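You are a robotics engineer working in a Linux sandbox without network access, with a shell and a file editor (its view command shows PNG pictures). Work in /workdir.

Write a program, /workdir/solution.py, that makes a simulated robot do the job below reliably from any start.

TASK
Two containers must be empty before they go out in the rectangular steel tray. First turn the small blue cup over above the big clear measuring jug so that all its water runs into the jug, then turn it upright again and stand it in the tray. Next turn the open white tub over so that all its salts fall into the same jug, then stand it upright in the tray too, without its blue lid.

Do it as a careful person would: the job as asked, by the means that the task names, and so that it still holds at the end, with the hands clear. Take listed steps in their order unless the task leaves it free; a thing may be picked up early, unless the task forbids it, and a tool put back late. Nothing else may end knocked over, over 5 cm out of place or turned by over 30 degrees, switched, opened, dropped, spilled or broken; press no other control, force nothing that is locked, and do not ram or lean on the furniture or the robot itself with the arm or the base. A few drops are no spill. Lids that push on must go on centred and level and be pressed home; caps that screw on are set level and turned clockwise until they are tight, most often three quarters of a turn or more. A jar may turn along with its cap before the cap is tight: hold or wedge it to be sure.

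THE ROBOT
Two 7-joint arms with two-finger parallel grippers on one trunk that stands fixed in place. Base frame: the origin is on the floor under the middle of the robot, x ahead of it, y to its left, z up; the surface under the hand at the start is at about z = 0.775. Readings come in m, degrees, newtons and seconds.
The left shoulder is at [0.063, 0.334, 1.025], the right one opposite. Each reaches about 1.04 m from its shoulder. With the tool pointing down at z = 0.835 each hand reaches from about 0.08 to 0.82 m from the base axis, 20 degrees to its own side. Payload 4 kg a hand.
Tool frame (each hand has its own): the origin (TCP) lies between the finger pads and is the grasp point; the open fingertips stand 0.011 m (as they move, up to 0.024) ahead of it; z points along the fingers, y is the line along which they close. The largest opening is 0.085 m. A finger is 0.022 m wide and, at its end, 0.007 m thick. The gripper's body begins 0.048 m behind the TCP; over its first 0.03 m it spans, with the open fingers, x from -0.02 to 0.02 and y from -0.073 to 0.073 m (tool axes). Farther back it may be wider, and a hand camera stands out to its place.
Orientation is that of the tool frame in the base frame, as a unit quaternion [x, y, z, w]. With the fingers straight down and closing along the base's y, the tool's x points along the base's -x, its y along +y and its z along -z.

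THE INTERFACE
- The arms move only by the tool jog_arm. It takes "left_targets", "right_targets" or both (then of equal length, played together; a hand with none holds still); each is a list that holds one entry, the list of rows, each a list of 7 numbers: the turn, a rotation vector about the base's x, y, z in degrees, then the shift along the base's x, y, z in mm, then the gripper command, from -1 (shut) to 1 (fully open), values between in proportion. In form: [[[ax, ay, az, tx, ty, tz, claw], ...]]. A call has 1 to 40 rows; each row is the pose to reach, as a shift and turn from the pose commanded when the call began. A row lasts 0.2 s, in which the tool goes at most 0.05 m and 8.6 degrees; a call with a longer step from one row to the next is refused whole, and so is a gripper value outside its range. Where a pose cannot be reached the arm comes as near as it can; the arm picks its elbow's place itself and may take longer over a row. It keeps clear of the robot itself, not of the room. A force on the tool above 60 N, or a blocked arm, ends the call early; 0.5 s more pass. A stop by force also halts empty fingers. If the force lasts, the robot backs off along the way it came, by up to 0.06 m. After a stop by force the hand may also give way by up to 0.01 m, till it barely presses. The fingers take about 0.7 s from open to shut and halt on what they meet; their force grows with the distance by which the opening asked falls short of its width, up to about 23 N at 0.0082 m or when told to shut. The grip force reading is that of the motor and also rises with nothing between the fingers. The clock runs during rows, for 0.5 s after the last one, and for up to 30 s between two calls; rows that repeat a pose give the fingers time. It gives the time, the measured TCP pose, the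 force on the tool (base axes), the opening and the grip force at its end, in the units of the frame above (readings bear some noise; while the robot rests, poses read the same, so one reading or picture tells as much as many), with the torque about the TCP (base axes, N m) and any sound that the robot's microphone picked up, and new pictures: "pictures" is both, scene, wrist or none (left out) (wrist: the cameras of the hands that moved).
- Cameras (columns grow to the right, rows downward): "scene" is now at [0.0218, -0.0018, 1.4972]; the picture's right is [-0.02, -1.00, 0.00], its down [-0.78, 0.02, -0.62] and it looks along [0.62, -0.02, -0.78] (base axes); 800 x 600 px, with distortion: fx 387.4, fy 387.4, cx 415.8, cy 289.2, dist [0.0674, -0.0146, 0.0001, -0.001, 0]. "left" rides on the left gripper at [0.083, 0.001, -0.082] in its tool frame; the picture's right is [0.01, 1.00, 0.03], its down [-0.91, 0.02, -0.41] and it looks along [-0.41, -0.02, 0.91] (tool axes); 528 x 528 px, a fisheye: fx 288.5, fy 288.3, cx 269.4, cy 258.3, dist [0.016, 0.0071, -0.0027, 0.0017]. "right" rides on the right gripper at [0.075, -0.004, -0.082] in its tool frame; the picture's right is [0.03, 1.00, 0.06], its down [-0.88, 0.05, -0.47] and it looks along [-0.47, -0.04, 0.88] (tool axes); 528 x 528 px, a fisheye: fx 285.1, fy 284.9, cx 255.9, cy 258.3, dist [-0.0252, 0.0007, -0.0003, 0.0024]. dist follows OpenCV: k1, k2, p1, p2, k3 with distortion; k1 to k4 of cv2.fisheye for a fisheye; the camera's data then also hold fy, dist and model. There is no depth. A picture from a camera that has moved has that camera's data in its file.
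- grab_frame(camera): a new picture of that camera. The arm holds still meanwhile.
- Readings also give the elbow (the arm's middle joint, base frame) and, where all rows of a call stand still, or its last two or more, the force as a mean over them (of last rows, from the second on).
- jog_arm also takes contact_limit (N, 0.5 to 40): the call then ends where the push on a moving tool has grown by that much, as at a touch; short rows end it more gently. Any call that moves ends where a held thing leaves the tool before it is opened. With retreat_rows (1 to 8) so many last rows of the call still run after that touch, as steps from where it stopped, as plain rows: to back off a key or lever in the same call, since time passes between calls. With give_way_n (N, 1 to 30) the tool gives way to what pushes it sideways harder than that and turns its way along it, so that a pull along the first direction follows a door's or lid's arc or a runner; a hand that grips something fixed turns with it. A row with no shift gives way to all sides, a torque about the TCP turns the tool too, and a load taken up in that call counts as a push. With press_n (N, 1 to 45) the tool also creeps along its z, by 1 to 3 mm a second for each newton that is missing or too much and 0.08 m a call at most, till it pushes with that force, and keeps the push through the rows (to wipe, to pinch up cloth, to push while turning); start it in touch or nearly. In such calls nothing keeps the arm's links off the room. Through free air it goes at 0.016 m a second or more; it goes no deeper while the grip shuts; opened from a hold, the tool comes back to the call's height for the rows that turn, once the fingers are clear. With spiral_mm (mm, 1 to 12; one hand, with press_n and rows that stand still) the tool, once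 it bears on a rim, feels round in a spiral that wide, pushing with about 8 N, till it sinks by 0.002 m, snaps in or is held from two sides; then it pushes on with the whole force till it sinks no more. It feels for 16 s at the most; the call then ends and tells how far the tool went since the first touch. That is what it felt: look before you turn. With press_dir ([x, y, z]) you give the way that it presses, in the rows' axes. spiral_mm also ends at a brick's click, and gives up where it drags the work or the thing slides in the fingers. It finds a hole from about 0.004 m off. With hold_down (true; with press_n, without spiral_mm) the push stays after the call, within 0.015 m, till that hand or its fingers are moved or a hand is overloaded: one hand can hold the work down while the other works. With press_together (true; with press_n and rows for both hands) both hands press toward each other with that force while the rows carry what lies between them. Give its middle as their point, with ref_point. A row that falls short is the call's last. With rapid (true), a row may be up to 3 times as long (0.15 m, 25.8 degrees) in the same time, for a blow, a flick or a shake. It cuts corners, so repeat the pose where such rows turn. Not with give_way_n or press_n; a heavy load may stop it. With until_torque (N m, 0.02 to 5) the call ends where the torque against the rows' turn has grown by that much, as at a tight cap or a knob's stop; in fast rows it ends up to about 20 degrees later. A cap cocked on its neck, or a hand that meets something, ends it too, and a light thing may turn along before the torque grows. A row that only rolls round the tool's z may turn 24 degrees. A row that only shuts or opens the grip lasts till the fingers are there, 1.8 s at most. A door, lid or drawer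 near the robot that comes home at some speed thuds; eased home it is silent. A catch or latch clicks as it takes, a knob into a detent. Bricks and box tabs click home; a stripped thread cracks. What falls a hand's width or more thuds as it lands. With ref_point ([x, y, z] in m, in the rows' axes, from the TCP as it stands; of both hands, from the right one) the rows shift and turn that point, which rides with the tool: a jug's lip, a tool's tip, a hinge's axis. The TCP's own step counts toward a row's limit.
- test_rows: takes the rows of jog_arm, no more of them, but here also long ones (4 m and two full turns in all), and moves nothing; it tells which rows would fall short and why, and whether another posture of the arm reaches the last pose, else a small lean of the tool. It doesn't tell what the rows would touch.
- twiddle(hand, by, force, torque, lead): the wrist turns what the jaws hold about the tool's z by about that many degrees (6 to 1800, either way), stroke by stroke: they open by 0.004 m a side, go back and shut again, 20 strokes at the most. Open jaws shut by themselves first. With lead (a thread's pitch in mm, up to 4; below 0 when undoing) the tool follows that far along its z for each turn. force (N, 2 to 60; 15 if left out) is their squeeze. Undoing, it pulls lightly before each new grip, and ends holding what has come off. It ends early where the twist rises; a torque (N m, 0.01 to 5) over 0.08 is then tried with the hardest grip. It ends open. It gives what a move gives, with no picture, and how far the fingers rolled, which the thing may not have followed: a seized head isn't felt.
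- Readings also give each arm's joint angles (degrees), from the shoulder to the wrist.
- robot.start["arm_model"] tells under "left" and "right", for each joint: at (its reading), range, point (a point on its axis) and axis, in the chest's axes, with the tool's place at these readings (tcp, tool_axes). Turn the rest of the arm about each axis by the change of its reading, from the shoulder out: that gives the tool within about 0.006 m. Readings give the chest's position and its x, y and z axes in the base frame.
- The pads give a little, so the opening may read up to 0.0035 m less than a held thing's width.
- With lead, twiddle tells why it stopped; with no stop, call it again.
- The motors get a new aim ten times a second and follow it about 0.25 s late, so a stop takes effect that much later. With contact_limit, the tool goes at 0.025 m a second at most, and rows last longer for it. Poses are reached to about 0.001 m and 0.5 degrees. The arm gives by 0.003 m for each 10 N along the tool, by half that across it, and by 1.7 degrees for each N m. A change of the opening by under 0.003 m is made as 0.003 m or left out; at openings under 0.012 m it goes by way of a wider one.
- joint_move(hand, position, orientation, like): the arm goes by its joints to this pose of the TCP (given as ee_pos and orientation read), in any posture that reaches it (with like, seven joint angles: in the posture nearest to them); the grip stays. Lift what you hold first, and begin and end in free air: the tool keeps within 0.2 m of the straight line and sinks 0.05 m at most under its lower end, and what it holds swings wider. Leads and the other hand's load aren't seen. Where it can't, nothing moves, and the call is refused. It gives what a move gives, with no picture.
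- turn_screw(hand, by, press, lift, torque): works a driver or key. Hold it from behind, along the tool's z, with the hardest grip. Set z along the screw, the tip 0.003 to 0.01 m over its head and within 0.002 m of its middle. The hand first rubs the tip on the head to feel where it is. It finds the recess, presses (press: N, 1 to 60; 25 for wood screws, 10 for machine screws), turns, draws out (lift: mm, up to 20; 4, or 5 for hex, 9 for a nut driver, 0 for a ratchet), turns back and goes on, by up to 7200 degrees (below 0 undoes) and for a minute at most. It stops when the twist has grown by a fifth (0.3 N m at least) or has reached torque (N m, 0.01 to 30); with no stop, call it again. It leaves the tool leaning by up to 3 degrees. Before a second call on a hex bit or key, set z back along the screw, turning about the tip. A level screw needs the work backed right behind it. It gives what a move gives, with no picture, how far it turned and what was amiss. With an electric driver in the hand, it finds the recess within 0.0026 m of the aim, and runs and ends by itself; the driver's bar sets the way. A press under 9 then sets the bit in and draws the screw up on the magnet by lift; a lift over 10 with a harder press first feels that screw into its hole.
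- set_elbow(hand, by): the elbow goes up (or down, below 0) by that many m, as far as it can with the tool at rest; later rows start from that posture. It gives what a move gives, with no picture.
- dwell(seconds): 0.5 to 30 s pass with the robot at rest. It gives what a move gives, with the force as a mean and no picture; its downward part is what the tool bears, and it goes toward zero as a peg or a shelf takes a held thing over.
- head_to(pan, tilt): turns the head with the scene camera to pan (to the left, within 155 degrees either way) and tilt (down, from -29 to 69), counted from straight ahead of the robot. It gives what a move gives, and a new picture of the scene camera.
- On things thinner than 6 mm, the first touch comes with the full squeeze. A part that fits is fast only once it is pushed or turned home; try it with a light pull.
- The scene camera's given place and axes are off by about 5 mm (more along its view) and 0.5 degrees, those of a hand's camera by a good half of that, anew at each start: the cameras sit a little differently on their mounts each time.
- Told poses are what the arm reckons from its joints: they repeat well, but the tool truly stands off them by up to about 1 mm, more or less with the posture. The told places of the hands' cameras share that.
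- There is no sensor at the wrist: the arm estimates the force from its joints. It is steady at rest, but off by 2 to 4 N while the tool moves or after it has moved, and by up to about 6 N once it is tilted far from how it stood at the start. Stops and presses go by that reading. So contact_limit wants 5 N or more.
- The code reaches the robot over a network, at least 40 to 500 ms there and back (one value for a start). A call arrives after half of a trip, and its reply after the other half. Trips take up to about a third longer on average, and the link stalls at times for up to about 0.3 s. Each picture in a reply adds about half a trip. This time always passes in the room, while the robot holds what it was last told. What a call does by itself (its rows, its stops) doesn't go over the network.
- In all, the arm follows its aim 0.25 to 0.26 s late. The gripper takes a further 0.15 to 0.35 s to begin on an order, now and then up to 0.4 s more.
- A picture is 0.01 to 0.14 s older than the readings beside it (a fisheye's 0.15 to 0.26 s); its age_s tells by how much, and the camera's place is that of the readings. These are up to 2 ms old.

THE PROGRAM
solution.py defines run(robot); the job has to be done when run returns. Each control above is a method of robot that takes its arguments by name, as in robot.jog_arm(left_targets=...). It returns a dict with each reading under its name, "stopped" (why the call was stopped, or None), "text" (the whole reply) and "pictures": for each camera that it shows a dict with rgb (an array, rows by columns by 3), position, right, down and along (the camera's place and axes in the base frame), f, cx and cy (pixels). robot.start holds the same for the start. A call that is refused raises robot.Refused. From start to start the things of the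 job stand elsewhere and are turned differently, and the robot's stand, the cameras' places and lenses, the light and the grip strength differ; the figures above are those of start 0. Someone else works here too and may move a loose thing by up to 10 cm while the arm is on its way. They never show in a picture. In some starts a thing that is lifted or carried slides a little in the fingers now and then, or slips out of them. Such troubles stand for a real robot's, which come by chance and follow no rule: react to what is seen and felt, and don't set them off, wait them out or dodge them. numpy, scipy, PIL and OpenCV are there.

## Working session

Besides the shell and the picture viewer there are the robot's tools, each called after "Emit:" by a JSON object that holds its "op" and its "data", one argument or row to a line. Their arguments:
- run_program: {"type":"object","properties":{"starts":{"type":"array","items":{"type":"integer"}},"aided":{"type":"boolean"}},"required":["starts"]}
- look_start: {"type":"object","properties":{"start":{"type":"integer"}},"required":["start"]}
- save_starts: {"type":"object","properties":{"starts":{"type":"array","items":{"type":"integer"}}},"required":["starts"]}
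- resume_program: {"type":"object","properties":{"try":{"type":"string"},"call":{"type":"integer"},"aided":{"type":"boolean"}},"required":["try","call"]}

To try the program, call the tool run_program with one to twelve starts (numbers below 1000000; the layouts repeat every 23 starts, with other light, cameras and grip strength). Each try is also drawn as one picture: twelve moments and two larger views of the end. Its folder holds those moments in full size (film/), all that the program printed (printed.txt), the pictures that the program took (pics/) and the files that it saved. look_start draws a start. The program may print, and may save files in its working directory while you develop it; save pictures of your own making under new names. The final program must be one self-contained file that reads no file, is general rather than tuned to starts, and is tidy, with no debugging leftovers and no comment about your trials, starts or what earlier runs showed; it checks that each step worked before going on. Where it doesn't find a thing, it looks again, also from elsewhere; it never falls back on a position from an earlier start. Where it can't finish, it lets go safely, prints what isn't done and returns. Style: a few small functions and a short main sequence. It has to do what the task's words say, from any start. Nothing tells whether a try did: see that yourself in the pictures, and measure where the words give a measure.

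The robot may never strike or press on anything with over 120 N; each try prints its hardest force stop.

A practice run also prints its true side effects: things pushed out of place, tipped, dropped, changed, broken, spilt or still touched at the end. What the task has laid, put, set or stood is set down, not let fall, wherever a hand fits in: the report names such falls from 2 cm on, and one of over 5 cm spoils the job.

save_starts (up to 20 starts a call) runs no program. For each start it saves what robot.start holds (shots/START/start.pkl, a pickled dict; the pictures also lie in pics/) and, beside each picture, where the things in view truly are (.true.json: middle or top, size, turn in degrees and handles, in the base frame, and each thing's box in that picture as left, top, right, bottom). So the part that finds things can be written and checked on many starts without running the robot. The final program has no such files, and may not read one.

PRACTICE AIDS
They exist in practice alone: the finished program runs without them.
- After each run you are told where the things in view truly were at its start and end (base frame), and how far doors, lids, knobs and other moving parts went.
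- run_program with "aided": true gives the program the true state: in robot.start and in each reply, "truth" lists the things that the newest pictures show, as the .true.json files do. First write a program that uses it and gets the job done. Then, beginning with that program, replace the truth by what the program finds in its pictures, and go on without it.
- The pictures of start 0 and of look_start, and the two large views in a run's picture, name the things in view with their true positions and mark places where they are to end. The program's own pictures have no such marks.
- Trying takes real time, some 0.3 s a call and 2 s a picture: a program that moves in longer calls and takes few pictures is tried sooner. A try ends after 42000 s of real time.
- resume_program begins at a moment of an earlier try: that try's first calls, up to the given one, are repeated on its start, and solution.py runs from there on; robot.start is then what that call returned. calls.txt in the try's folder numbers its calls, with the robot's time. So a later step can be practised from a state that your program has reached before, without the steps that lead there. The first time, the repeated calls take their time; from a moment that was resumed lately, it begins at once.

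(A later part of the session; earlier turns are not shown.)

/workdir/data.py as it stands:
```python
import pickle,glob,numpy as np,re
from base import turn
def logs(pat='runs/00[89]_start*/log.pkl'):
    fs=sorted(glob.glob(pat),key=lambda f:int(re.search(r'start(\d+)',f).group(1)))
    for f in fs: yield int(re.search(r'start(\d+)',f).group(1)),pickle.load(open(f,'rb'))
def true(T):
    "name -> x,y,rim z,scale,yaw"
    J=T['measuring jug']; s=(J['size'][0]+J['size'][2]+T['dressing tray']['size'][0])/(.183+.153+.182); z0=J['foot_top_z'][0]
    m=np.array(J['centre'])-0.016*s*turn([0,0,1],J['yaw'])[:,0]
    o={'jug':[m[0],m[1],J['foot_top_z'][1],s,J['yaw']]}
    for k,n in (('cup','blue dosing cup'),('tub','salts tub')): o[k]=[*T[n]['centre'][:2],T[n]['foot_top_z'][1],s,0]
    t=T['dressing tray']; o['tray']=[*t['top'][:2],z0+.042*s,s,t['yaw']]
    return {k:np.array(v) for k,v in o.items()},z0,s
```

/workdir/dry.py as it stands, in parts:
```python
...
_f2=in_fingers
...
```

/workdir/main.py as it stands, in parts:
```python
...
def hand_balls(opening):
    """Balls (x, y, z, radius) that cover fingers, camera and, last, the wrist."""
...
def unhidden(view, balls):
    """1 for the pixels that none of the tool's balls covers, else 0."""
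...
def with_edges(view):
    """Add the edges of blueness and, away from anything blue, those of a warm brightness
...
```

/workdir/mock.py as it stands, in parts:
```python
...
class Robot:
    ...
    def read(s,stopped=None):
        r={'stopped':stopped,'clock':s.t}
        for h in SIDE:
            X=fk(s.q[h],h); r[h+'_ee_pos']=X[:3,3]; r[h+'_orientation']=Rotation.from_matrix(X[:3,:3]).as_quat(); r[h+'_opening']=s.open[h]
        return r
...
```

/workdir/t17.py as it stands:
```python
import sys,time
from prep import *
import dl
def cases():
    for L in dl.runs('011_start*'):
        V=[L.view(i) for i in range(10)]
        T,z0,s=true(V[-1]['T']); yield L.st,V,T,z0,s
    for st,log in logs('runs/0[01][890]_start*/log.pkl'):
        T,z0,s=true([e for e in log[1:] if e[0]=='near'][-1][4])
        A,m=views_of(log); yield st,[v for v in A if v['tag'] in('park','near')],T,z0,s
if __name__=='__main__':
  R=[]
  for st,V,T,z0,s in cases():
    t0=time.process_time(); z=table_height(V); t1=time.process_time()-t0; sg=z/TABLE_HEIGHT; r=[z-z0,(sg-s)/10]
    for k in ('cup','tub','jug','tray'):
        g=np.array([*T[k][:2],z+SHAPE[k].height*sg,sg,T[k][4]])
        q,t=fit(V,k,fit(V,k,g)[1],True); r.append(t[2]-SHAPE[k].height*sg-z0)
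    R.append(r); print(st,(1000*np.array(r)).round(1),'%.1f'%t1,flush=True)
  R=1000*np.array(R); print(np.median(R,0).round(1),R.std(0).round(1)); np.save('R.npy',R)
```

```bash
cd /workdir && wc -l main.py && sed -n 1,420p main.py
```

```text
699 main.py
"""Empty the blue cup, then the salts tub, into the jug and stand both in the steel tray.

A thing is known by its rim, as the array (x, y, z, scale, yaw), and is found by matching
the rim's outline to the edges in pictures of the hand cameras. Poses are 4 x 4 matrices;
lengths are in metres and angles in degrees.
"""
from collections import namedtuple
from contextlib import suppress
from functools import cache
from itertools import product
from operator import itemgetter

import cv2
import numpy as np
from scipy.fft import fft2, ifft2
from scipy.ndimage import gaussian_filter1d
from scipy.optimize import minimize
from scipy.spatial.transform import Rotation
from scipy.special import cosdg, sindg

# A rim at scale 1: half length, half width, corner radius, height, how far inside it its
# visible edges run, and the least match that counts as seeing it.
Shape = namedtuple("Shape", "length width radius height insets seen")
SHAPE = {
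    "cup": Shape(0.0228, 0.0228, 0.0228, 0.045, [0], 0.27),
    "tub": Shape(0.037, 0.037, 0.037, 0.0595, [0.0022], 0.18),
    "jug": Shape(0.063, 0.063, 0.063, 0.153, [0], 0.06),
    "tray": Shape(0.1051, 0.0576, 0.0236, 0.042, [0, 0.005], 0.1),
}
# A container: how far ahead of the TCP and above it the rim's middle is held, by how much
# it is squeezed, its place along the tray, and the part of its radius where contents show.
Hold = namedtuple("Hold", "ahead above squeeze slot contents")
HOLD = {
    "cup": Hold(0.01, 0.01, 0.0075, 0.052, (0.7, 0.88)),
    "tub": Hold(0.002, 0.016, 0.014, 0.035, (0.2, 0.38)),
}
# Work at a thing: the place along it, and the ways to choose from. A way is a list of poses,
# counted from that place and heading along x; the first so many are for looking.
Step = namedtuple("Step", "kind along looks ways")

TABLE_HEIGHT, TRAY_FLOOR = 0.775, 0.004  # at scale 1
SIDE = {"right": -1, "left": 1}
UPPER_ARM, FOREARM, WRIST, OPEN = 0.421, 0.314, 0.31, 0.085
PITCH = 45  # of the fingers below level while a container is upright
OVER = 150  # how far a container is turned over
UP = np.array([0.0, 0.0, 1.0])


class Trouble(Exception):
    """A step did not work."""


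# ---------------------------------------------------------------- geometry

def apart(a, b):
    """Distance as seen from above."""
    return np.hypot(a[..., 0] - b[..., 0], a[..., 1] - b[..., 1])


def turn(axes, degrees):
    return Rotation.from_euler(axes, degrees, degrees=True).as_matrix()


def pose(position, rotation=np.eye(3)):
    return np.vstack([np.column_stack([rotation, position]), [0, 0, 0, 1]])


def aim(yaw, pitch=PITCH, roll=0):
    """Tool axes with the fingers heading for yaw, pitch below level, the camera on top."""
    return turn("ZYZ", [yaw, 90 + pitch, 180 + roll])


def heading(vector):
    return np.degrees(np.arctan2(vector[1], vector[0]))


def carried(frame, points):
    return points @ frame[:3, :3].T + frame[:3, 3]


def raised(frame, z):
    return pose(max(z - frame[2, 3], 0) * UP) @ frame


def change(a, b):
    """Turn (degrees) and shift from pose a to pose b."""
    spin = Rotation.from_matrix(b[:3, :3] @ a[:3, :3].T)
    return spin.as_rotvec(degrees=True), b[:3, 3] - a[:3, 3]


def glide(poses, step, angle):
    """The way through these poses in short steps and turns, without the first pose."""
    for a, b in zip(poses, poses[1:]):
        spin, shift = change(a, b)
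        n = 1 + int(max(np.linalg.norm(shift) / step, np.linalg.norm(spin) / angle))
        for t in np.arange(1, n + 1) / n:
            turned = Rotation.from_rotvec(t * spin, degrees=True).as_matrix()
            yield pose(a[:3, 3] + t * shift, turned @ a[:3, :3])


def shoulder(hand):
    return np.array([0.063, 0.334 * SIDE[hand], 1.025])


def hand_balls(opening):
    """Balls (x, y, z, radius) that cover fingers, camera and, last, the wrist."""
    f = opening / 2
    half = np.array([
        (0, f + 0.002, 0.008, 0.012), (0, f + 0.005, -0.012, 0.012),
        (0, f + 0.017, -0.03, 0.016), (0, 0.055, -0.055, 0.019), (0, 0.055, -0.075, 0.019),
        (0, 0.02, -0.06, 0.021), (-0.036, 0.012, -0.1, 0.021), (0.083, 0, -0.1, 0.024),
        (0.055, 0.03, -0.157, 0.022), (0, 0, -0.115, 0.04), (0, 0, -0.16, 0.042),
        (0, 0, -0.21, 0.042), (0, 0, -0.26, 0.045), (0, 0, -0.31, 0.05)])
    return np.vstack([half, half * [1, -1, 1, 1]])


@cache
def outline(kind, inset, n):
    """Evenly spaced points of a rim at scale 1, as complex numbers."""
    a, b, r = np.subtract(SHAPE[kind][:3], inset)
    t = (np.arange(401) + 0.5) * np.pi / 200
    p = r * np.exp(1j * t) + (a - r) * np.sign(np.cos(t)) + 1j * (b - r) * np.sign(np.sin(t))
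    run = np.append(0, np.cumsum(abs(np.diff(p))))
    return np.interp(np.arange(n) * run[-1] / n, run, p)


def rim(kind, thing, inset=0, n=120):
    p = outline(kind, inset, n) * thing[3] * np.exp(1j * np.radians(thing[4]))
    return thing[:3] + np.column_stack([p.real, p.imag, np.zeros(n)])


# ------------------------------------------------------------------ vision

def project(view, points):
    """Pixels of points in the picture of a hand's fisheye camera."""
    offset = points - view["position"]
    x, y, z = (offset @ view[axis] for axis in ("right", "down", "along"))
    r = np.hypot(x, y) + 1e-12
    angle = np.arctan2(r, z)
    gain = angle * np.polyval([*view["dist"][::-1], 1], angle ** 2) / r
    return np.stack([view["f"] * gain * x + view["cx"], view["fy"] * gain * y + view["cy"]], -1)


def sample(image, pixels):
    return cv2.remap(image, pixels.astype(np.float32), None, cv2.INTER_LINEAR)


def blurred(image, blur):
    return cv2.GaussianBlur(image.astype(np.float32), (0, 0), blur)


def slopes(image):
    return np.dstack([cv2.Sobel(image, -1, 1, 0), cv2.Sobel(image, -1, 0, 1)])


def mount_error(views):
    """How far a camera sits from its told place (tool axes), by where it shows the edges
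    of the open fingers and of the palm."""
    greys = [blurred(view["rgb"].mean(2), 1.1) for view in views]
    slope = slopes(blurred(np.max([grey / np.percentile(grey, 90) for grey in greys], 0), 0.5))
    pad = [(-10.1, 41.9, -19.5), (-12.7, 43.3, 12.5), (7, 43, 12.5), (7, 50, 12.5)]
    lines = [*zip(pad, pad[1:]), ((-1.9, 11, -42.4), (-1.9, 19, -42.4))]
    error = np.zeros(3)
    for step in (0.001, 0.0002):
        errors, score = error + step * np.mgrid[-11:12, -11:12, -11:12].reshape(3, -1).T, 0
        for side, (a, b) in product((1, -1), lines):
            line = np.linspace(a, b, 10)[1:-1] * [1, side, 1] / 1000
            pixels = project(views[0], carried(views[0]["tool"], line - errors[:, None]))
            u, v = pixels[0, -1] - pixels[0, 0]
            score = score + side * (sample(slope, pixels) @ [v, -u]).mean(1) / np.hypot(u, v)
        error = errors[score.argmax()]
    return error


def unhidden(view, balls):
    """1 for the pixels that none of the tool's balls covers, else 0."""
    clear = np.ones(view["rgb"].shape[:2], np.float32)
    for centre, radius in zip(carried(view["tool"], balls[:, :3]), balls[:, 3]):
        distance = np.linalg.norm(centre - view["position"])
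        if (centre - view["position"]) @ view["along"] > 0.4 * distance > 0.016:
            size = int(view["f"] * radius / distance + 3)
            cv2.circle(clear, project(view, centre).astype(int).tolist(), size, 0, -1)
    return clear


def edge_map(image):
    """Slopes, scaled so that the strongest edge of each neighbourhood is nearly 1."""
    slope = slopes(image)
    power = (slope ** 2).sum(2)
    local = cv2.dilate(power, np.ones((5, 5))) + 3 * np.median(power) + 1e-9
    return slope / np.sqrt(local)[..., None]


def with_edges(view):
    """Add the edges of blueness and, away from anything blue, those of a warm brightness
    without its soft shading."""
    log = np.log(view["rgb"] + 0.25 * np.median(view["rgb"]) + 1)
    blue, warm = blurred(log @ [-1, 0, 1], 1.2), log @ [4, 1, -2]
    grey = blurred(warm, 0.8) - 0.7 * blurred(warm, 4)
    plain = cv2.dilate(blue, np.ones((9, 9)))[..., None] < np.median(blue) + 0.33
    return dict(view, blue=edge_map(-blue), grey=edge_map(grey) * plain, clear=np.ones_like(blue))


def edges_at(view, kind, points):
    """Pixels, edges and weights (near and unhidden counts most) of a grid of points."""
    pixels = project(view, points)
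    weight = sample(view["clear"], pixels) / ((points - view["position"]) ** 2).sum(-1)
    return pixels, sample(view["blue" if kind == "cup" else "grey"], pixels), weight


def level_grid(middle, n, step):
    x, y = (np.mgrid[:n, :n] - n // 2) * step
    return np.dstack([x, y, 0 * x]) + middle


def plan_view(views, kind, grid):
    """Edges on a level grid, as complex numbers whose angle is twice the edge's."""
    total, weights = 0, 1
    for view in views:
        pixels, edge, weight = edges_at(view, kind, grid)
        a, b = ((edge * d).sum(2) for d in np.gradient(pixels, axis=(0, 1)))
        total = total + weight * (edge ** 2).sum(2) * (a + 1j * b) ** 2 / (a * a + b * b + 1e-9)
        weights = weights + weight
    return (total / weights).astype(np.complex64)


def table_height(views):
    """The level on which the edges of all pictures agree best."""
    def agreement(z):
        return (abs(plan_view(views, None, level_grid([0.65, 0, z], 200, 0.005))) ** 3).sum()
    z = max(np.arange(0.63, 0.86, 0.008), key=agreement)
    return max(z + np.arange(-0.006, 0.007, 0.002), key=agreement)


def rim_match(views, kind, thing):
    """For each point of a rim, how well edges run along it, best if darker inside."""
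    total, weights = 0, 1
    points = np.array([rim(kind, thing, inset) for inset in SHAPE[kind].insets])
    for view in views:
        pixels, edge, weight = edges_at(view, kind, points)
        tangent = (np.roll(pixels, 1, 1) - np.roll(pixels, -1, 1)) @ [1, 1j]
        edge = gaussian_filter1d(edge @ [1, 1j] * abs(tangent) / (tangent + 1e-9), 5, mode="wrap")
        match = np.where(edge.imag < 0, 1, 0.6) * edge.imag ** 2 - edge.real ** 2
        total, weights = total + weight * match, weights + weight
    return (total / weights).mean(0)


def fit(views, kind, thing, deep=False):
    """Settle a rim on the edges nearby (deep: in height too); gives its match and the thing."""
    steps = np.diag([0.002, 0.002, 0.003 * deep, 0, 2 * (kind == "tray")])
    steps = steps[steps.any(1)]
    simplex = np.vstack([np.zeros(len(steps)), np.eye(len(steps))])
    best = minimize(lambda u: -rim_match(views, kind, thing + u @ steps).mean(), simplex[0],
                    method="Nelder-Mead",
                    options=dict(initial_simplex=simplex, xatol=0.05, fatol=0.002))
    thing = thing + best.x @ steps
    arcs = rim_match(views, kind, thing).reshape(12, -1).mean(1)
    return np.sqrt(arcs.clip(0)).mean() ** 2, thing


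def candidates(views, kind, guess, within):
    """The likeliest places within that distance of a guess, by correlation in plan view."""
    n = 512 if within > 0.2 else 256
    step = 2.05 * (within + SHAPE[kind].length) / n
    grid = level_grid(guess[:3], n, step)
    spectrum, scores = fft2(plan_view(views, kind, grid)), []
    yaws = guess[4] + (np.arange(-90, 90, 3) if kind == "tray" else np.zeros(1))
    for yaw in yaws:
        kernel = np.zeros_like(spectrum)
        for inset in SHAPE[kind].insets:
            p = rim(kind, [0, 0, 0, guess[3] / step, yaw], inset, 400)[:, :2]
            across = -((np.roll(p, 1, 0) - np.roll(p, -1, 0)) @ [1, 1j]) ** 2
            np.add.at(kernel, tuple(np.rint(p.T).astype(int)), across / abs(across))
        scores.append(blurred(ifft2(spectrum * fft2(kernel).conj()).real, 1.2))
    best, which = np.max(scores, 0), np.argmax(scores, 0)
    best[apart(grid, guess) > within] = -np.inf
    for _ in range(6 if within > 0.05 else 2):
        peak = np.unravel_index(best.argmax(), best.shape)
        best[apart(grid, grid[peak]) < 8 * step] = -np.inf
        yield np.array([*grid[peak], guess[3], yaws[which[peak]]])


def search(views, kind, guess, within, deep=False):
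    """The thing as it is seen within that distance of a guess, or None. It takes less
    evidence to confirm the guess than to leave it."""
    levels = np.arange(-0.025, 0.012, 0.005) if deep else [0]
    places = [place for z in levels
              for place in candidates(views, kind, guess + [0, 0, z, 0, 0], within)]
    match, thing = fit(views, kind, guess, deep)
    best, other = max((fit(views, kind, place, deep) for place in places), key=itemgetter(0))
    if best > 1.3 * match:
        return other if best > SHAPE[kind].seen else None
    return thing if match > SHAPE[kind].seen / 2 else None


def in_fingers(view, kind, grasp, scale):
    """Where the rim's middle of a held container is (tool frame; None if it isn't seen
    upright), and whether it looks empty, without grains or a waterline."""
    level = pose([0, 0, 0], aim(0)) @ np.linalg.inv(view["tool"])
    axes = {axis: level[:3, :3] @ view[axis] for axis in ("right", "down", "along")}
    view = dict(view, position=carried(level, view["position"]), **axes)
    thing = search([view], kind, np.r_[aim(0) @ grasp, scale, 0], 0.02, deep=True)
    if thing is None:
        return None, False
    low = thing - [0, 0, 0.75 * SHAPE[kind].height * scale, 0, 0]
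    rings = [rim(kind, low * [1, 1, 1, part, 1]) for part in np.linspace(*HOLD[kind].contents)]
    grey = blurred(view["rgb"].mean(2) + 1, 1)
    darker = sample(1 - grey / blurred(grey, 4), project(view, np.array(rings)))
    return thing[:3] @ aim(0), np.median(darker.max(0)) < 0.06


# --------------------------------------------------------------- the robot

class Cell:
    """The robot's working hand, its last readings and what it knows of the table."""

    def __init__(self, robot):
        self.robot, self.now = robot, robot.start
        self.hand, self.asked = "left", OPEN
        self.held = self.grasp = None  # the container, and its rim's middle in the tool frame
        self.home = self.seat = None  # the tool's pose and the grasp when it was taken
        self.loose = self.empty = False  # what the last look at it showed
        self.table = self.scale = None
        self.mounts, self.things, self.emptied = {}, {}, []
        self.failures = dict.fromkeys(SIDE, 0)

    @property
    def tool(self):
        axes = Rotation.from_quat(self.now[self.hand + "_orientation"]).as_matrix()
        return pose(self.now[self.hand + "_ee_pos"], axes)

    @property
    def opening(self):
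        return self.now[self.hand + "_opening"]

    @property
    def gripping(self):
        return self.held and self.opening > self.asked + 0.001

    def rows(self, way):
        claw = 2 * self.asked / OPEN - 1
        changes = (change(self.tool, goal) for goal in way)
        rows = [np.r_[spin, 1000 * shift, claw].tolist() for spin, shift in changes]
        return {self.hand + "_targets": [rows]}

    def reaches(self, way):
        return "would fall short" not in self.robot.test_rows(**self.rows(way))["text"]

    def move(self, *goals, step=0.04, rapid=False):
        way = list(glide([self.tool, *goals, goals[-1]], step, 20 if rapid else 8))
        for first in range(0, len(way), 40):
            self.now = self.robot.jog_arm(rapid=rapid, **self.rows(way[first:first + 40]))
            if self.now["stopped"]:
                raise Trouble(self.now["stopped"])
        if self.held and not self.gripping:
            raise Trouble(f"the {self.held} is not felt in the fingers")

    def lower(self, goal, slack):
        """Go down till a touch, which must not come more than slack above the goal."""
        for _ in range(2):
            way = list(glide([self.tool, goal], 0.0035, 8))[:40]
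            self.now = self.robot.jog_arm(contact_limit=6, **self.rows(way))
            if self.tool[2, 3] < goal[2, 3] + slack:
                return
        raise Trouble("something is in the way of the hand")

    def grip(self, opening):
        self.asked = min(opening, OPEN)
        self.move(self.tool)

    def lift_elbow(self):
        self.now = self.robot.set_elbow(hand=self.hand, by=0.3)

    def rise(self):
        if self.tool[2, 3] < 1.09:
            self.move(raised(self.tool, 1.1))

    def park(self):
        self.rise()
        side = SIDE[self.hand]
        facing = Rotation.from_matrix(aim(-40 * side, 55)).as_quat().tolist()
        self.now = self.robot.joint_move(hand=self.hand, position=[0.42, 0.33 * side, 1.28],
                                         orientation=facing, like=[0, 0, 0, 90, 0, 45, 0])

    def unpark(self):
        """Bring a parked hand forward first, so that the shoulder doesn't flip later."""
        if self.tool[2, 3] > 1.25:
            side = SIDE[self.hand]
            self.move(pose([0.56, 0.1 * side, 1.1], aim(-50 * side, 55)))

    def check_hold(self, view):
        seen, self.empty = in_fingers(view, self.held, self.grasp, self.scale)
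        self.loose = seen is None or np.linalg.norm(seen - self.seat) > 0.012
        if seen is not None:
            self.grasp = seen

    def look(self, *poses):
        """Views of the hand's camera from these poses. The first ones also calibrate it, and
        each shows how a held container sits in the fingers."""
        views = []
        for goal in poses:
            self.move(goal)
            picture = self.robot.grab_frame(camera=self.hand)["pictures"][self.hand]
            views.append(with_edges(dict(picture, tool=self.tool)))
        if self.hand not in self.mounts:
            self.mounts[self.hand] = mount_error(views)
        for view in views:
            view["position"] = view["position"] + view["tool"][:3, :3] @ self.mounts[self.hand]
            balls = hand_balls(self.opening)
            if self.held:
                self.check_hold(view)
                balls = np.vstack([balls, [*self.grasp, SHAPE[self.held].radius * self.scale]])
            view["clear"] = unhidden(view, balls)
        return views


# ---------------------------------------------------------------- planning

def best_grasp(kind):
    return [HOLD[kind].ahead, 0, HOLD[kind].above] @ aim(0)
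```

```bash
cd /workdir && sed -n 421,1100p main.py
```

```text
def upright(grasp, *offsets):
    """Poses that put the rim's middle so far (back, up) from a place."""
    return [pose([-back, 0, up] - aim(0) @ grasp, aim(0)) for back, up in offsets]


def turning_over(grasp, radius, height, side, steepest):
    """Poses that tip a container forward and to a side, its lip low over the jug's middle.
    The less steeply the fingers may point down on the way, the farther the arm reaches."""
    ahead, left, up = aim(0)
    for tilt in np.linspace(6, OVER, 25):
        forward = (sindg(steepest) - cosdg(tilt) * sindg(PITCH)) / (sindg(tilt) * cosdg(PITCH))
        forward = min(forward, 0.9)
        outward = forward * ahead + side * np.sqrt(1 - forward ** 2) * left
        x, y, z = sindg(tilt) * outward - cosdg(tilt) * up
        axes = aim(0, np.degrees(np.arcsin(z)), heading([-x, y]))
        lip = grasp + radius * outward
        stream = lip + 0.01 * (cosdg(tilt) * outward + sindg(tilt) * up)
        balls = np.vstack([hand_balls(2 * radius), [*lip, 0], [*lip - height * up, 0.01]])
        x, y, z = axes @ (balls[:, :3] - stream).T
        past_jug = (np.hypot(x, y) - balls[:, 3] - 0.11).clip(0)
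        yield pose((0.012 + balls[:, 3] - z - 2 * past_jug).max() * UP - axes @ stream, axes)


def taking(cell, kind):
    return Step(kind, 0, 3, [upright(cell.grasp, (0, 0.21), (0, 0.055), (0, 0.055), (0, 0))])


def pouring(cell, kind):
    radius, height = SHAPE[kind].radius * cell.scale, SHAPE[kind].height * cell.scale
    look = upright(cell.grasp, (0.12, height + 0.04))
    return Step("jug", 0, 1, [
        [*look, *turning_over(cell.grasp, radius, height, SIDE[cell.hand], steepest)]
        for steepest in (90, 60, 52, PITCH)])


def standing(cell, kind):
    """The cup goes to the tray's end nearer the jug, and the second container opposite."""
    others = [other for other in cell.emptied if other != kind and in_tray(cell, other)]
    end = -on_tray(cell, others[0])[0] if others else on_tray(cell, "jug")[0]
    z = (SHAPE[kind].height - SHAPE["tray"].height + TRAY_FLOOR) * cell.scale
    down = upright(cell.grasp, (0, z + 0.06), (0, z - 0.008))
    looks = pose([-0.095, 0, 0.15], aim(0, 75)), pose([-0.14, 0, 0.15], aim(0))
    return Step("tray", np.copysign(HOLD[kind].slot, end), 1, [[look, *down] for look in looks])


def on_tray(cell, kind):
    """Where a thing is along and across the tray, at scale 1."""
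    tray = cell.things["tray"]
    return ((cell.things[kind] - tray)[:3] @ turn("Z", tray[4]))[:2] / cell.scale


def in_tray(cell, kind):
    return all(abs(on_tray(cell, kind)) + SHAPE[kind].radius < SHAPE["tray"][:2])


def place_of(cell, step):
    thing = cell.things[step.kind]
    return thing[:3] + step.along * cell.scale * turn("Z", thing[4])[:, 0]


def posture(hand, way):
    """The wrist's distance from the shoulder and its three angles, with the elbow on top."""
    arm = (way[:, :3, 3] - WRIST * way[:, :3, 2] - shoulder(hand)).T
    reach = np.linalg.norm(arm, axis=0)
    bent = (FOREARM ** 2 + reach ** 2 - UPPER_ARM ** 2) / (2 * FOREARM * reach)
    slope = np.degrees(np.arccos(arm[2] / reach) + np.arccos(bent.clip(-1, 1)))
    forearm = turn("ZY", np.column_stack([heading(arm), slope]))
    wrist = Rotation.from_matrix(forearm.transpose(0, 2, 1) @ way[:, :3, :3])
    twist, bend, roll = wrist.as_euler("ZYZ", degrees=True).T
    return reach, (SIDE[hand] * twist - 90) % 360 - 270, bend, (SIDE[hand] * roll - 90) % 360 - 90


def strain(cell, way, opening, spared):
    """Grows as a way nears the end of the arm's reach, the wall on the right or a thing, and
    as it takes the wrist toward its stops or toward straight, where it may flip."""
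    balls = hand_balls(opening)
    centres = np.array([carried(frame, balls[:, :3]) for frame in way])
    reach, twist, bend, roll = posture(cell.hand, way)
    awkward = np.array([(abs(twist + 85).max() - 40) / 70, (35 - bend.min()) / 40,
                        (bend.max() - 105) / 40, (roll.max() - 130) / 60]).clip(0, 1)
    room = [(0.735 - reach.max()) / 0.07, (reach.min() - 0.25) / 0.1,
            (centres[..., 1].min() + 0.58) / 0.1]
    for kind in SHAPE.keys() - spared:
        thing = cell.things[kind]
        beside = apart(centres[:, :, None], rim(kind, thing, n=24)).min(2)
        gap = np.hypot(beside, (centres[..., 2] - thing[2]).clip(0)) - balls[:, 3]
        room.append(gap.min() / (0.07 if kind == "jug" else 0.02))
    return awkward @ awkward + sum(max(1 - part, 0) ** 2 + 10 * (part < 0) for part in room)


def options(cell, kind, step):
    """The step's ways at all headings, each with its cost, the easiest first."""
    place, side, found = place_of(cell, step), SIDE[cell.hand], []
    opening = OPEN if step.kind == kind else 2 * SHAPE[kind].radius * cell.scale
    easiest = heading(place - shoulder(cell.hand)) - side * 35
    for (rank, way), yaw in product(enumerate(step.ways), np.arange(-126, 31, 6) * side):
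        way = pose([0, 0, 0], turn("Z", yaw)) @ way
        cost = strain(cell, pose(place) @ way, opening, {kind, step.kind})
        found.append((cost + 0.1 * rank + ((yaw - easiest) / 100) ** 2, way))
    return sorted(found, key=itemgetter(0))


def overhead(cell, goal):
    """The way to a goal, higher than the jug."""
    return [raised(frame, cell.things["jug"][2] + 0.1) for frame in (cell.tool, goal)] + [goal]


def set_out(cell, kind, step):
    """Go to the beginning of the easiest way that the arm can follow, and give that way."""
    place = pose(place_of(cell, step))
    for cost, way in options(cell, kind, step)[:20]:
        lead = overhead(cell, place @ way[0])
        if cost < 10 and cell.reaches(lead):
            cell.move(*lead)
            cell.lift_elbow()
            if cell.reaches(place @ way[1:]):
                return way
    cell.failures[cell.hand] += 1
    raise Trouble(f"the {cell.hand} hand can't get at the {step.kind}")


# ----------------------------------------------------------------- the job

def survey(cell, attempt):
    """Look over the table with both hands, from other places at each attempt."""
    views, shift = [], 0.04 * np.sin(attempt * np.array([1.3, 2.6, 0]))
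    stops = (0.58, 0.13, 25, 70), (0.62, 0.32, 10, 70), (0.34, 0.14, 45, 80), (0.33, 0.34, 25, 80)
    for cell.hand in SIDE:
        cell.park()
    for cell.hand, side in SIDE.items():
        views += cell.look(cell.tool, *(pose([x, side * y, 1.1] + shift, aim(-side * yaw, pitch))
                                        for x, y, yaw, pitch in stops))
        cell.park()
    if len(cell.things) < len(SHAPE):
        cell.things, cell.table = {}, table_height(views)
        cell.scale = cell.table / TABLE_HEIGHT
    for kind, shape in SHAPE.items():
        thing = search(views, kind, cell.things[kind], 0.13) if kind in cell.things else None
        if thing is None:
            middle = np.array([0.55, 0, cell.table + shape.height * cell.scale, cell.scale, 0])
            thing = search(views, kind, middle, 0.58)
        if thing is None:
            raise Trouble(f"the {kind} is not seen standing on the table")
        cell.things[kind] = thing


def stays_put(cell, kind, viewpoint, within=0.13):
    """Find a thing again, in doubt also from elsewhere; true if it is where it was."""
    old = cell.things[kind]
    new = search(cell.look(viewpoint), kind, old, within)
    if new is None or apart(new, old) > 0.012:
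        high = raised(viewpoint, cell.things["jug"][2] + 0.12)
        around = [high @ pose([0.02, y, -0.06]) for y in (0.07, -0.07)]
        new = search(cell.look(high, *around, high)[1:], kind, old, within + 0.02)
    if new is None:
        raise Trouble(f"the {kind} is no longer seen")
    if kind == "tray":
        for rider in filter(lambda other: in_tray(cell, other), cell.emptied):
            cell.things[rider][:2] += (new - old)[:2]
    cell.things[kind] = new
    return apart(new, old) <= 0.012


def approach(cell, kind, plan):
    """Close in on a step's thing till it and the grasp are seen to stay put; gives the way.
    A container that has slid far in the fingers is first put down and taken anew."""
    for _ in range(6):
        if cell.loose:
            let_go(cell)
            take(cell, kind)
        step, planned = plan(cell, kind), cell.grasp
        way = set_out(cell, kind, step)
        viewpoints = pose(place_of(cell, step)) @ way[:step.looks]
        if all(stays_put(cell, step.kind, view) for view in viewpoints) and not cell.loose:
            return pose(place_of(cell, step)) @ way @ pose(planned - cell.grasp)
    raise Trouble(f"the {step.kind} or the grasp does not stay put")


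def choose_hand(cell, kind):
    """Go on with the hand that has the easier work with a container."""
    plans = {taking: 4, standing: 1} | ({} if kind in cell.emptied else {pouring: 2})
    last, cost = cell.hand, {}
    for cell.hand in SIDE:
        cost[cell.hand] = 5 * cell.failures[cell.hand] + 0.5 * (cell.hand != last) + sum(
            weight * options(cell, kind, plan(cell, kind))[0][0] for plan, weight in plans.items())
    cell.hand, easier = last, min(cost, key=cost.get)
    if easier != last:
        cell.park()
        cell.hand = easier
    cell.unpark()


def take(cell, kind):
    cell.grasp = best_grasp(kind)
    choose_hand(cell, kind)
    *_, above, around = approach(cell, kind, taking)
    cell.move(above)
    cell.lower(around, 0.004)
    cell.grip(2 * SHAPE[kind].radius * cell.scale - HOLD[kind].squeeze)
    cell.held, cell.seat = kind, cell.grasp
    cell.look(cell.tool)
    if cell.loose:
        raise Trouble(f"the {kind} does not sit well in the fingers")
    cell.home, cell.seat = cell.tool, cell.grasp


def release(cell):
    """Open the fingers just enough to draw them up past what stands between them."""
    width = 2 * SHAPE[cell.held].radius * cell.scale if cell.held else cell.opening
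    cell.held, cell.home, cell.loose = None, None, False
    cell.grip(width + 0.005)
    cell.move(pose(0.05 * UP) @ cell.tool, step=0.015)
    cell.asked = OPEN


def let_go(cell):
    """Free the hand; a container that it still holds is stood back where it was taken."""
    if cell.gripping and cell.home is not None:
        down = pose(-0.008 * UP) @ cell.home @ pose(cell.seat - cell.grasp)
        cell.move(*overhead(cell, pose(0.07 * UP) @ down))
        cell.lower(down, 0.04)
    release(cell)


def pour(cell, kind):
    """Turn the held container over above the jug and upright again, till it looks empty."""
    for _ in range(3):
        viewpoint, *tipping = approach(cell, kind, pouring)
        cell.move(tipping[0], step=0.025)
        cell.move(*tipping[1:], rapid=True)
        cell.robot.dwell(seconds=1.5)
        cell.move(*tipping[::-2], rapid=True)
        cell.look(viewpoint)
        if cell.empty:
            cell.emptied.append(kind)
            return
    raise Trouble(f"the {kind} is not empty yet")


def stand_in_tray(cell, kind):
    viewpoint, above, down = approach(cell, kind, standing)
    cell.move(above)
    cell.lower(down, 0.024)
    cell.things[kind][:2] = carried(cell.tool, cell.grasp)[:2]
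    cell.things[kind][2] = cell.table + (TRAY_FLOOR + SHAPE[kind].height) * cell.scale
    release(cell)
    for placed in cell.emptied:
        stays_put(cell, placed, viewpoint, within=0.06)
        if not in_tray(cell, placed):
            raise Trouble(f"the {placed} does not stand in the tray")


def left_to_do(cell):
    return [kind for kind in HOLD if kind not in cell.emptied or not in_tray(cell, kind)]


def run(robot):
    cell = Cell(robot)
    for attempt in range(5):
        try:
            if cell.held:
                let_go(cell)
            survey(cell, attempt)
            for kind in left_to_do(cell):
                take(cell, kind)
                if kind not in cell.emptied:
                    pour(cell, kind)
                stand_in_tray(cell, kind)
            cell.rise()
            return
        except (Trouble, robot.Refused) as trouble:
            print(f"Attempt {attempt + 1} ended: {trouble}")
            with suppress(Trouble, robot.Refused):
                let_go(cell)
                cell.rise()
    for kind in left_to_do(cell):
        print(f"Not done: the {kind} is not", "in the tray" if kind in cell.emptied else "emptied")
```

```bash
cd /workdir && cat prep.py t23.py dry.py devlog.py; ls
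```

```text
from main import *
from data import logs,true
def tool_of(now,h): return pose(now[h+'_ee_pos'],Rotation.from_quat(now[h+'_orientation']).as_matrix())
def views_of(log,tags=None):
    V=[dict({k:np.array(v) if isinstance(v,list) else v for k,v in pic.items()},tag=tag,cam=cam,T=T,now=now,tool=tool_of(now,cam)) for tag,cam,pic,now,T in log[1:] if cam in SIDE]
    mount={h:mount_error([v for v in V if v['cam']==h and v['tag'] in('park','near')]) for h in SIDE}
    for v in V: v['position']=v['position']+v['tool'][:3,:3]@mount[v['cam']]
    return [with_edges(v,hand_balls(.085)) for v in V if not tags or v['tag'] in tags],mount
import sys,main,cv2
cv2.setNumThreads(1)
from t17 import *
F=[]; _f=main.fit
def f2(*a,**k):
    r=_f(*a,**k); F.append(r); return r
main.fit=f2
bp=float(sys.argv[1]); _e=main.edge_map
if bp: main.edge_map=lambda im:_e(im-bp*blurred(im,4))
def marg(V,k,g,w,t):
    F.clear(); search(V,k,g,w)
    good=[f for f in F if apart(f[1],t)<.012]; bad=max([f[0] for f in F if apart(f[1],t)>=.012],default=0)
    q,x=max(good,key=itemgetter(0),default=(0,t+.012)); return q,bad,1000*apart(x,t)
R={}; Z=[]
for st,V,T,z0,s in cases():
    if len(V)<10 or len(Z)>=25 and 0: continue
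    z=table_height(V); sg=z/TABLE_HEIGHT; Z.append(1000*(z-z0))
    for k in T: R.setdefault('survey '+k,[]).append((st,*marg(V,k,np.array([.55,0,z+SHAPE[k].height*sg,sg,0]),.58,T[k])))
for L in dl.runs('011_*'):
    for ids,k,g,w,deep,b,q,t in L.searches:
        if len(ids)==1 and not deep: R.setdefault('near %s %s'%(k,L.raw[ids[0]][3]),[]).append((L.st,*marg([L.view(ids[0])],k,g,w,t[0])))
print('bp',bp,len(Z),'table',np.mean(Z).round(1),np.std(Z).round(1),min(Z).round(1),max(Z).round(1))
for k,r in R.items():
    r=np.array(r); ra=r[:,1]/(r[:,2]+1e-3); o=np.argsort(ra)[:4]
    print(k,'q',np.sort(r[:,1])[:3].round(2),np.median(r[:,1]).round(2),'bad',r[:,2].max().round(2),'ratio',ra[o].round(2),r[o,0].astype(int),'err',r[:,3].mean().round(1),r[:,3].max().round(1))

_move=Cell.move
def _dry(s,*g,**k):
    if not k.get('rapid'): _move(s,*g,**k)
Cell.move=_dry
_f2=in_fingers
def in_fingers(*a): return _f2(*a)[0],False
_l2=left_to_do
def left_to_do(cell): return [k for k in _l2(cell) if k=='cup']


# ---- development logging (not part of the final program)
import pickle as _pk, time as _tm, traceback as _tb
_LOG=[]; _T={}; _C={}
_NAMES={'cup':'blue dosing cup','tub':'salts tub','jug':'measuring jug','tray':'dressing tray'}
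def _note(*a):
    a=(*a,'@%d'%(_tm.time()-_C.setdefault('t0',_tm.time())))
    _C.setdefault('f',open('notes.txt','w')).write('%6.1f '%_C.get('clock',0)+' '.join(str(x) for x in a)+'\n') if 'f' not in _C else _C['f'].write('%6.1f '%_C.get('clock',0)+' '.join(str(x) for x in a)+'\n')
    _C['f'].flush()
class _Proxy:
    def __init__(s,r): s._r=r; s.start=r.start; s.Refused=r.Refused; s._n=0; s._truth(r.start)
    def _truth(s,r):
        for t in (r.get('truth') or [])[::-1]:
            if t['name']!='dressing tray' or 'top' in t: _T[t['name']]=t
    def __getattr__(s,name):
        f=getattr(s._r,name)
        def call(**kw):
            s._n+=1; _C['n']=s._n
            r=f(**kw); s._truth(r); _C['clock']=r.get('clock',_C.get('clock',0))
            if name=='test_rows': _note('test',r['text'][:230].replace('\n',' | '))
            elif name!='grab_frame':
                h=_C['cell'].hand; snd=[l for l in r['text'].split('\n') if 'sound' in l or 'heard' in l]
                n=len(kw.get(h+'_targets',[[]])[0])
                _note('#%d'%s._n,name,h,n,r[h+'_ee_pos'],[int(q) for q in r[h+'_joint angles']],'E',np.round(r[h+'_elbow'],2).tolist(),r[h+'_opening'],r[h+'_grip_force'],r[h+'_contact_force'],(r['stopped'] or '')[:100],*snd)
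            return r
        return call
def _true(kind):
    t=_T.get(_NAMES[kind])
    if not t: return None
    p=np.array(t.get('centre',t.get('top')),float)
    if kind=='jug': p-=0.016*_C['cell'].scale*turn('Z',t['yaw'])[:,0]
    if kind!='tray': p[2]=t['foot_top_z'][1]
    return p,t.get('tilt',0)
_fit,_search,_look,_init,_fingers,_options,_run,_edges=fit,search,Cell.look,Cell.__init__,in_fingers,options,run,with_edges
def fit(*a,**k):
    r=_fit(*a,**k); _C.setdefault('fits',[]).append(r); return r
def with_edges(view):
    v=_edges(view); v['id']=_C['id']=_C.get('id',-1)+1; v['T']=dict(_T); _C.setdefault('V',[]).append(v); return v
def search(views,kind,guess,within,deep=False):
    _C['fits']=[]; r=_search(views,kind,guess,within,deep); F=_C['fits']
    q,b=max(F,key=itemgetter(0))
    if r is not None: q,b=[f for f in F if f[1] is r][0]
    q2=max([f[0] for f in F if apart(f[1],b)>.012],default=0); t=_true(kind); _C['q']=q,q2
    if not deep:
        _note('SEARCH',kind,[v['id'] for v in views],'%.2f/%.2f'%(q,q2),'NONE'*(r is None),b.round(3),'moved',(1000*(b-guess)[:3]).round(1),*(['err',(1000*(b[:3]-t[0])).round(1),'tilt',t[1]] if t else []))
        _LOG.append(('search',[v['id'] for v in views],kind,guess.copy(),within,deep,b.copy(),q,t))
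    return r
def _lk(s,*p,**k):
    _C['V']=[]; held=s.held
    try: return _look(s,*p,**k)
    finally:
        for v in _C['V']:
            w={a:b for a,b in v.items() if a not in('grey','blue','rgb','clear','T')}
            w['png']=cv2.imencode('.png',v['rgb'])[1]; w['clear']=np.packbits(v['clear']>0)
            _LOG.append(('view',w,s.hand,held,v['T']))
def _in(s,r): _init(s,r); _C['cell']=s
Cell.look,Cell.__init__=_lk,_in
def in_fingers(v,k,grasp,scale):
    g,empty=_fingers(v,k,grasp,scale); full=not empty
    if g is None: _note('HOLD',k,v['id'],'%.2f/%.2f'%_C['q'],'NONE'); return g,empty
    t=_true(k)
    _note('HOLD',k,v['id'],'%.2f/%.2f'%_C['q'],'FULL' if full else 'empty','grasp',(1000*aim(0)@g).round(1),*(['err',(1000*(carried(v['tool'],g)-t[0])).round(1),'tilt',t[1]] if t else [])); return g,empty
def options(cell,kind,step):
    r=_options(cell,kind,step); _note('OPTIONS',cell.hand,kind,step.kind,[('%.2f'%c,int(round(heading(w[0][:3,2])))) for c,w in r[:3]]); return r
def run(robot):
    try: _run(_Proxy(robot))
    except Exception: print(_tb.format_exc()[-900:])
    finally: _pk.dump(_LOG,open('log.pkl','wb'))
E.pkl
R.npy
a.txt
agree0.7.pkl
agree0.pkl
all.pkl
b.txt
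base.py
cam.py
data.py
devlog.py
dl.py
drops.py
dry.py
e5.py
exp2.py
exp3.py
exp4.py
fk.py
gs.py
held.py
jug.pkl
lay.py
layouts.pkl
m1.py
m2.py
main.py
main_old.py
main_v1.py
main_v2.py
mb.py
mock.py
mont.py
nv.sh
pics
prep.py
runs
shots
solution.py
start0
sv.py
t1.py
t10.py
t11.py
t12.py
t13.py
t14.py
t15.py
t16.py
t17.py
t18.py
t19.py
t2.py
t20.py
t21.py
t22.py
t23.py
t24.py
t25.py
t26.py
t27.py
t28.py
t29.py
t3.py
t30.py
t31.py
t32.py
t33.py
t34.py
t35.py
t36.py
t37.py
t38.py
t4.py
t5.py
t6.py
t7.py
t8.py
t9.py
trace0.pkl
truth.py
v
v1.py
vis.py
wt.py
```

```bash
cd /workdir && export OMP_NUM_THREADS=1 && python - <<'E'
s=open('prep.py').read()
s=s.replace("return [with_edges(v,hand_balls(.085)) for v in V if not tags or v['tag'] in tags],mount","return [dict(with_edges(v),clear=unhidden(v,hand_balls(.085))) for v in V if not tags or v['tag'] in tags],mount")
open('prep.py','w').write(s)
s=open('dry.py').read()
s=s.replace("_f2(*a)[0],False","_f2(*a)[0],True")
open('dry.py','w').write(s)
E
cat t17.py | head -30; cat mb.py; (time python t23.py 0) > v/t23.txt 2>&1 &
cd /workdir; time python mock.py 0 | tail -20; wait; cat v/t23.txt
```

```text
import sys,time
from prep import *
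import dl
def cases():
    for L in dl.runs('011_start*'):
        V=[L.view(i) for i in range(10)]
        T,z0,s=true(V[-1]['T']); yield L.st,V,T,z0,s
    for st,log in logs('runs/0[01][890]_start*/log.pkl'):
        T,z0,s=true([e for e in log[1:] if e[0]=='near'][-1][4])
        A,m=views_of(log); yield st,[v for v in A if v['tag'] in('park','near')],T,z0,s
if __name__=='__main__':
  R=[]
  for st,V,T,z0,s in cases():
    t0=time.process_time(); z=table_height(V); t1=time.process_time()-t0; sg=z/TABLE_HEIGHT; r=[z-z0,(sg-s)/10]
    for k in ('cup','tub','jug','tray'):
        g=np.array([*T[k][:2],z+SHAPE[k].height*sg,sg,T[k][4]])
        q,t=fit(V,k,fit(V,k,g)[1],True); r.append(t[2]-SHAPE[k].height*sg-z0)
    R.append(r); print(st,(1000*np.array(r)).round(1),'%.1f'%t1,flush=True)
  R=1000*np.array(R); print(np.median(R,0).round(1),R.std(0).round(1)); np.save('R.npy',R)
import sys,io,contextlib
from mock import *
Ls=pickle.load(open('layouts.pkl','rb'))
def make(seed,st,v=False):
    T,z,sc=Ls[st]; rng=np.random.default_rng(seed*100+st); R=Robot(T,z,z/.775,rng,verbose=v)
    for k in R.T: R.T[k][2]=z+SHAPE[k].height*R.s
    if seed:
        k=rng.choice(list(T))
        while 1:
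            a=rng.uniform(0,360); R.T[k][:2]=T[k][:2]+.09*np.array([cosdg(a),sindg(a)])
            if R.T[k][0]>min(T[k][0],.24) and all(apart(R.T[k],T[o])>SHAPE[k].length+SHAPE[o].length+.02 for o in T if o!=k): break
    return R
def batch(seeds,name=''):
    bad={k:[] for k in('undone','retry','low','wall','sing','lim','short','jug')}; ts=[]
    for seed in seeds:
        for st in range(23):
            R=make(seed,st); o=io.StringIO()
            with contextlib.redirect_stdout(o): play(R)
            o=o.getvalue(); Q=np.array([t[1] for t in R.trace]); P=np.array([t[3] for t in R.trace]); rap=np.array([bool(t[6]) for t in R.trace]); n='%d/%d'%(seed,st); ts.append(R.t)
            lim=((Q<=LO+.5)|(Q>=HI-.5)).sum(0); J=R.T['jug']; arm=np.concatenate([P[:,3]*(1-a)+P[:,5]*a for a in np.linspace(0,1,5)])
            gap=(np.hypot((apart(arm,J)-.07).clip(0),(arm[:,2]-J[2]).clip(0))-.05).min()
            for k,c in dict(undone='Not done' in o,retry='Attempt' in o,low=P[:,3,2].min()<1.03,wall=P[:,3,1].min()<-.6,sing=rap.any() and Q[rap,5].min()<12,lim=lim.sum()>30,short=R.short>4,jug=gap<.04).items():
                if c: bad[k].append(n)
    print(name,'t%.0f'%np.median(ts),'; '.join('%s %d: %s'%(k,len(v),' '.join(v[:7])) for k,v in bad.items() if v),flush=True)
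def variant(*reps):
    s=open('main.py').read()
    for a,b in reps:
        assert a in s,a; s=s.replace(a,b)
    exec(s,main.__dict__)
if __name__=='__main__': batch(range(int(sys.argv[1]),int(sys.argv[2])))
3 ll t177 fail0 short0 lim {} elbow z1.26 y-0.41..0.54 jug0.07 pour q6 51
4 lr t180 fail0 short0 lim {} elbow z1.17 y-0.41..0.49 jug0.08 pour q6 41
5 ll t177 fail0 short0 lim {} elbow z1.30 y-0.41..0.58 jug0.10 pour q6 47
6 ll t178 fail0 short0 lim {} elbow z1.13 y-0.41..0.53 jug0.12 pour q6 35
7 ll t178 fail0 short0 lim {} elbow z1.29 y-0.41..0.58 jug0.10 pour q6 52
8 ll t176 fail0 short0 lim {} elbow z1.16 y-0.41..0.50 jug0.15 pour q6 45
9 ll t175 fail0 short0 lim {7: 16} elbow z1.21 y-0.41..0.54 jug0.09 pour q6 39
10 rr t176 fail0 short0 lim {} elbow z1.11 y-0.47..0.41 jug0.08 pour q6 47
11 rr t177 fail0 short0 lim {} elbow z1.12 y-0.48..0.41 jug0.19 pour q6 39
12 rl t184 fail0 short0 lim {} elbow z1.25 y-0.41..0.41 jug0.10 pour q6 44
13 rl t187 fail0 short0 lim {7: 10} elbow z1.21 y-0.56..0.50 jug0.17 pour q6 44
14 rl t186 fail0 short0 lim {} elbow z1.07 y-0.44..0.48 jug0.08 pour q6 41
15 lr t182 fail0 short0 lim {} elbow z1.11 y-0.41..0.48 jug0.08 pour q6 44
16 ll t178 fail0 short0 lim {} elbow z1.17 y-0.41..0.48 jug0.07 pour q6 36
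17 ll t175 fail0 short0 lim {} elbow z1.16 y-0.41..0.57 jug0.07 pour q6 38
18 ll t175 fail0 short0 lim {} elbow z1.26 y-0.41..0.50 jug0.06 pour q6 47
19 rl t187 fail0 short0 lim {} elbow z1.21 y-0.48..0.54 jug0.19 pour q6 46
20 ll t173 fail0 short0 lim {} elbow z1.19 y-0.41..0.58 jug0.09 pour q6 37
21 lr t181 fail0 short0 lim {} elbow z1.11 y-0.41..0.51 jug0.07 pour q6 37
22 ll t176 fail0 short0 lim {} elbow z1.17 y-0.41..0.51 jug0.18 pour q6 44
bp 0.0 24 table 1.2 2.1 -2.0 7.0
survey jug q [0.07 0.09 0.1 ] 0.14 bad 0.07 ratio [1.69 1.74 1.95 2.18] [37 27 34 38] err 2.0 4.7
survey cup q [0.42 0.44 0.46] 0.55 bad 0.23 ratio [2.24 2.34 2.41 2.47] [73 78 34 72] err 1.6 4.1
survey tub q [0.18 0.22 0.23] 0.36 bad 0.17 ratio [1.82 1.91 2.19 2.21] [78 72 73  6] err 2.1 6.1
survey tray q [0.2  0.2  0.21] 0.24 bad 0.17 ratio [1.58 1.63 1.7  1.72] [78 30 71 28] err 2.1 5.8
near cup None q [0.41 0.44 0.45] 0.79 bad 0.24 ratio [2.24 2.83 2.98 3.  ] [79 79 71  6] err 1.1 3.2
near jug cup q [0.09 0.09 0.1 ] 0.16 bad 0.07 ratio [1.71 2.55 2.9  2.96] [69 69 77 69] err 1.9 5.4
near tray cup q [0.14 0.14 0.14] 0.2 bad 0.2 ratio [1.08 1.39 1.53 1.64] [79 79 79 71] err 2.0 4.7
near tub None q [0.12 0.19 0.21] 0.29 bad 0.26 ratio [0.94 1.09 1.76 2.52] [80 71 77  6] err 1.8 8.6
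near jug tub q [0.05 0.06 0.09] 0.15 bad 0.06 ratio [1.3  1.35 2.07 3.08] [69 69 69 74] err 2.4 5.7
near tray tub q [0.06 0.08 0.09] 0.15 bad 0.09 ratio [1.33 1.64 1.77 1.83] [77 79 74 77] err 2.1 5.0

real	3m4.020s
user	3m0.195s
sys	0m3.245s
real	0m29.630s
user	0m29.320s
sys	0m0.060s
```

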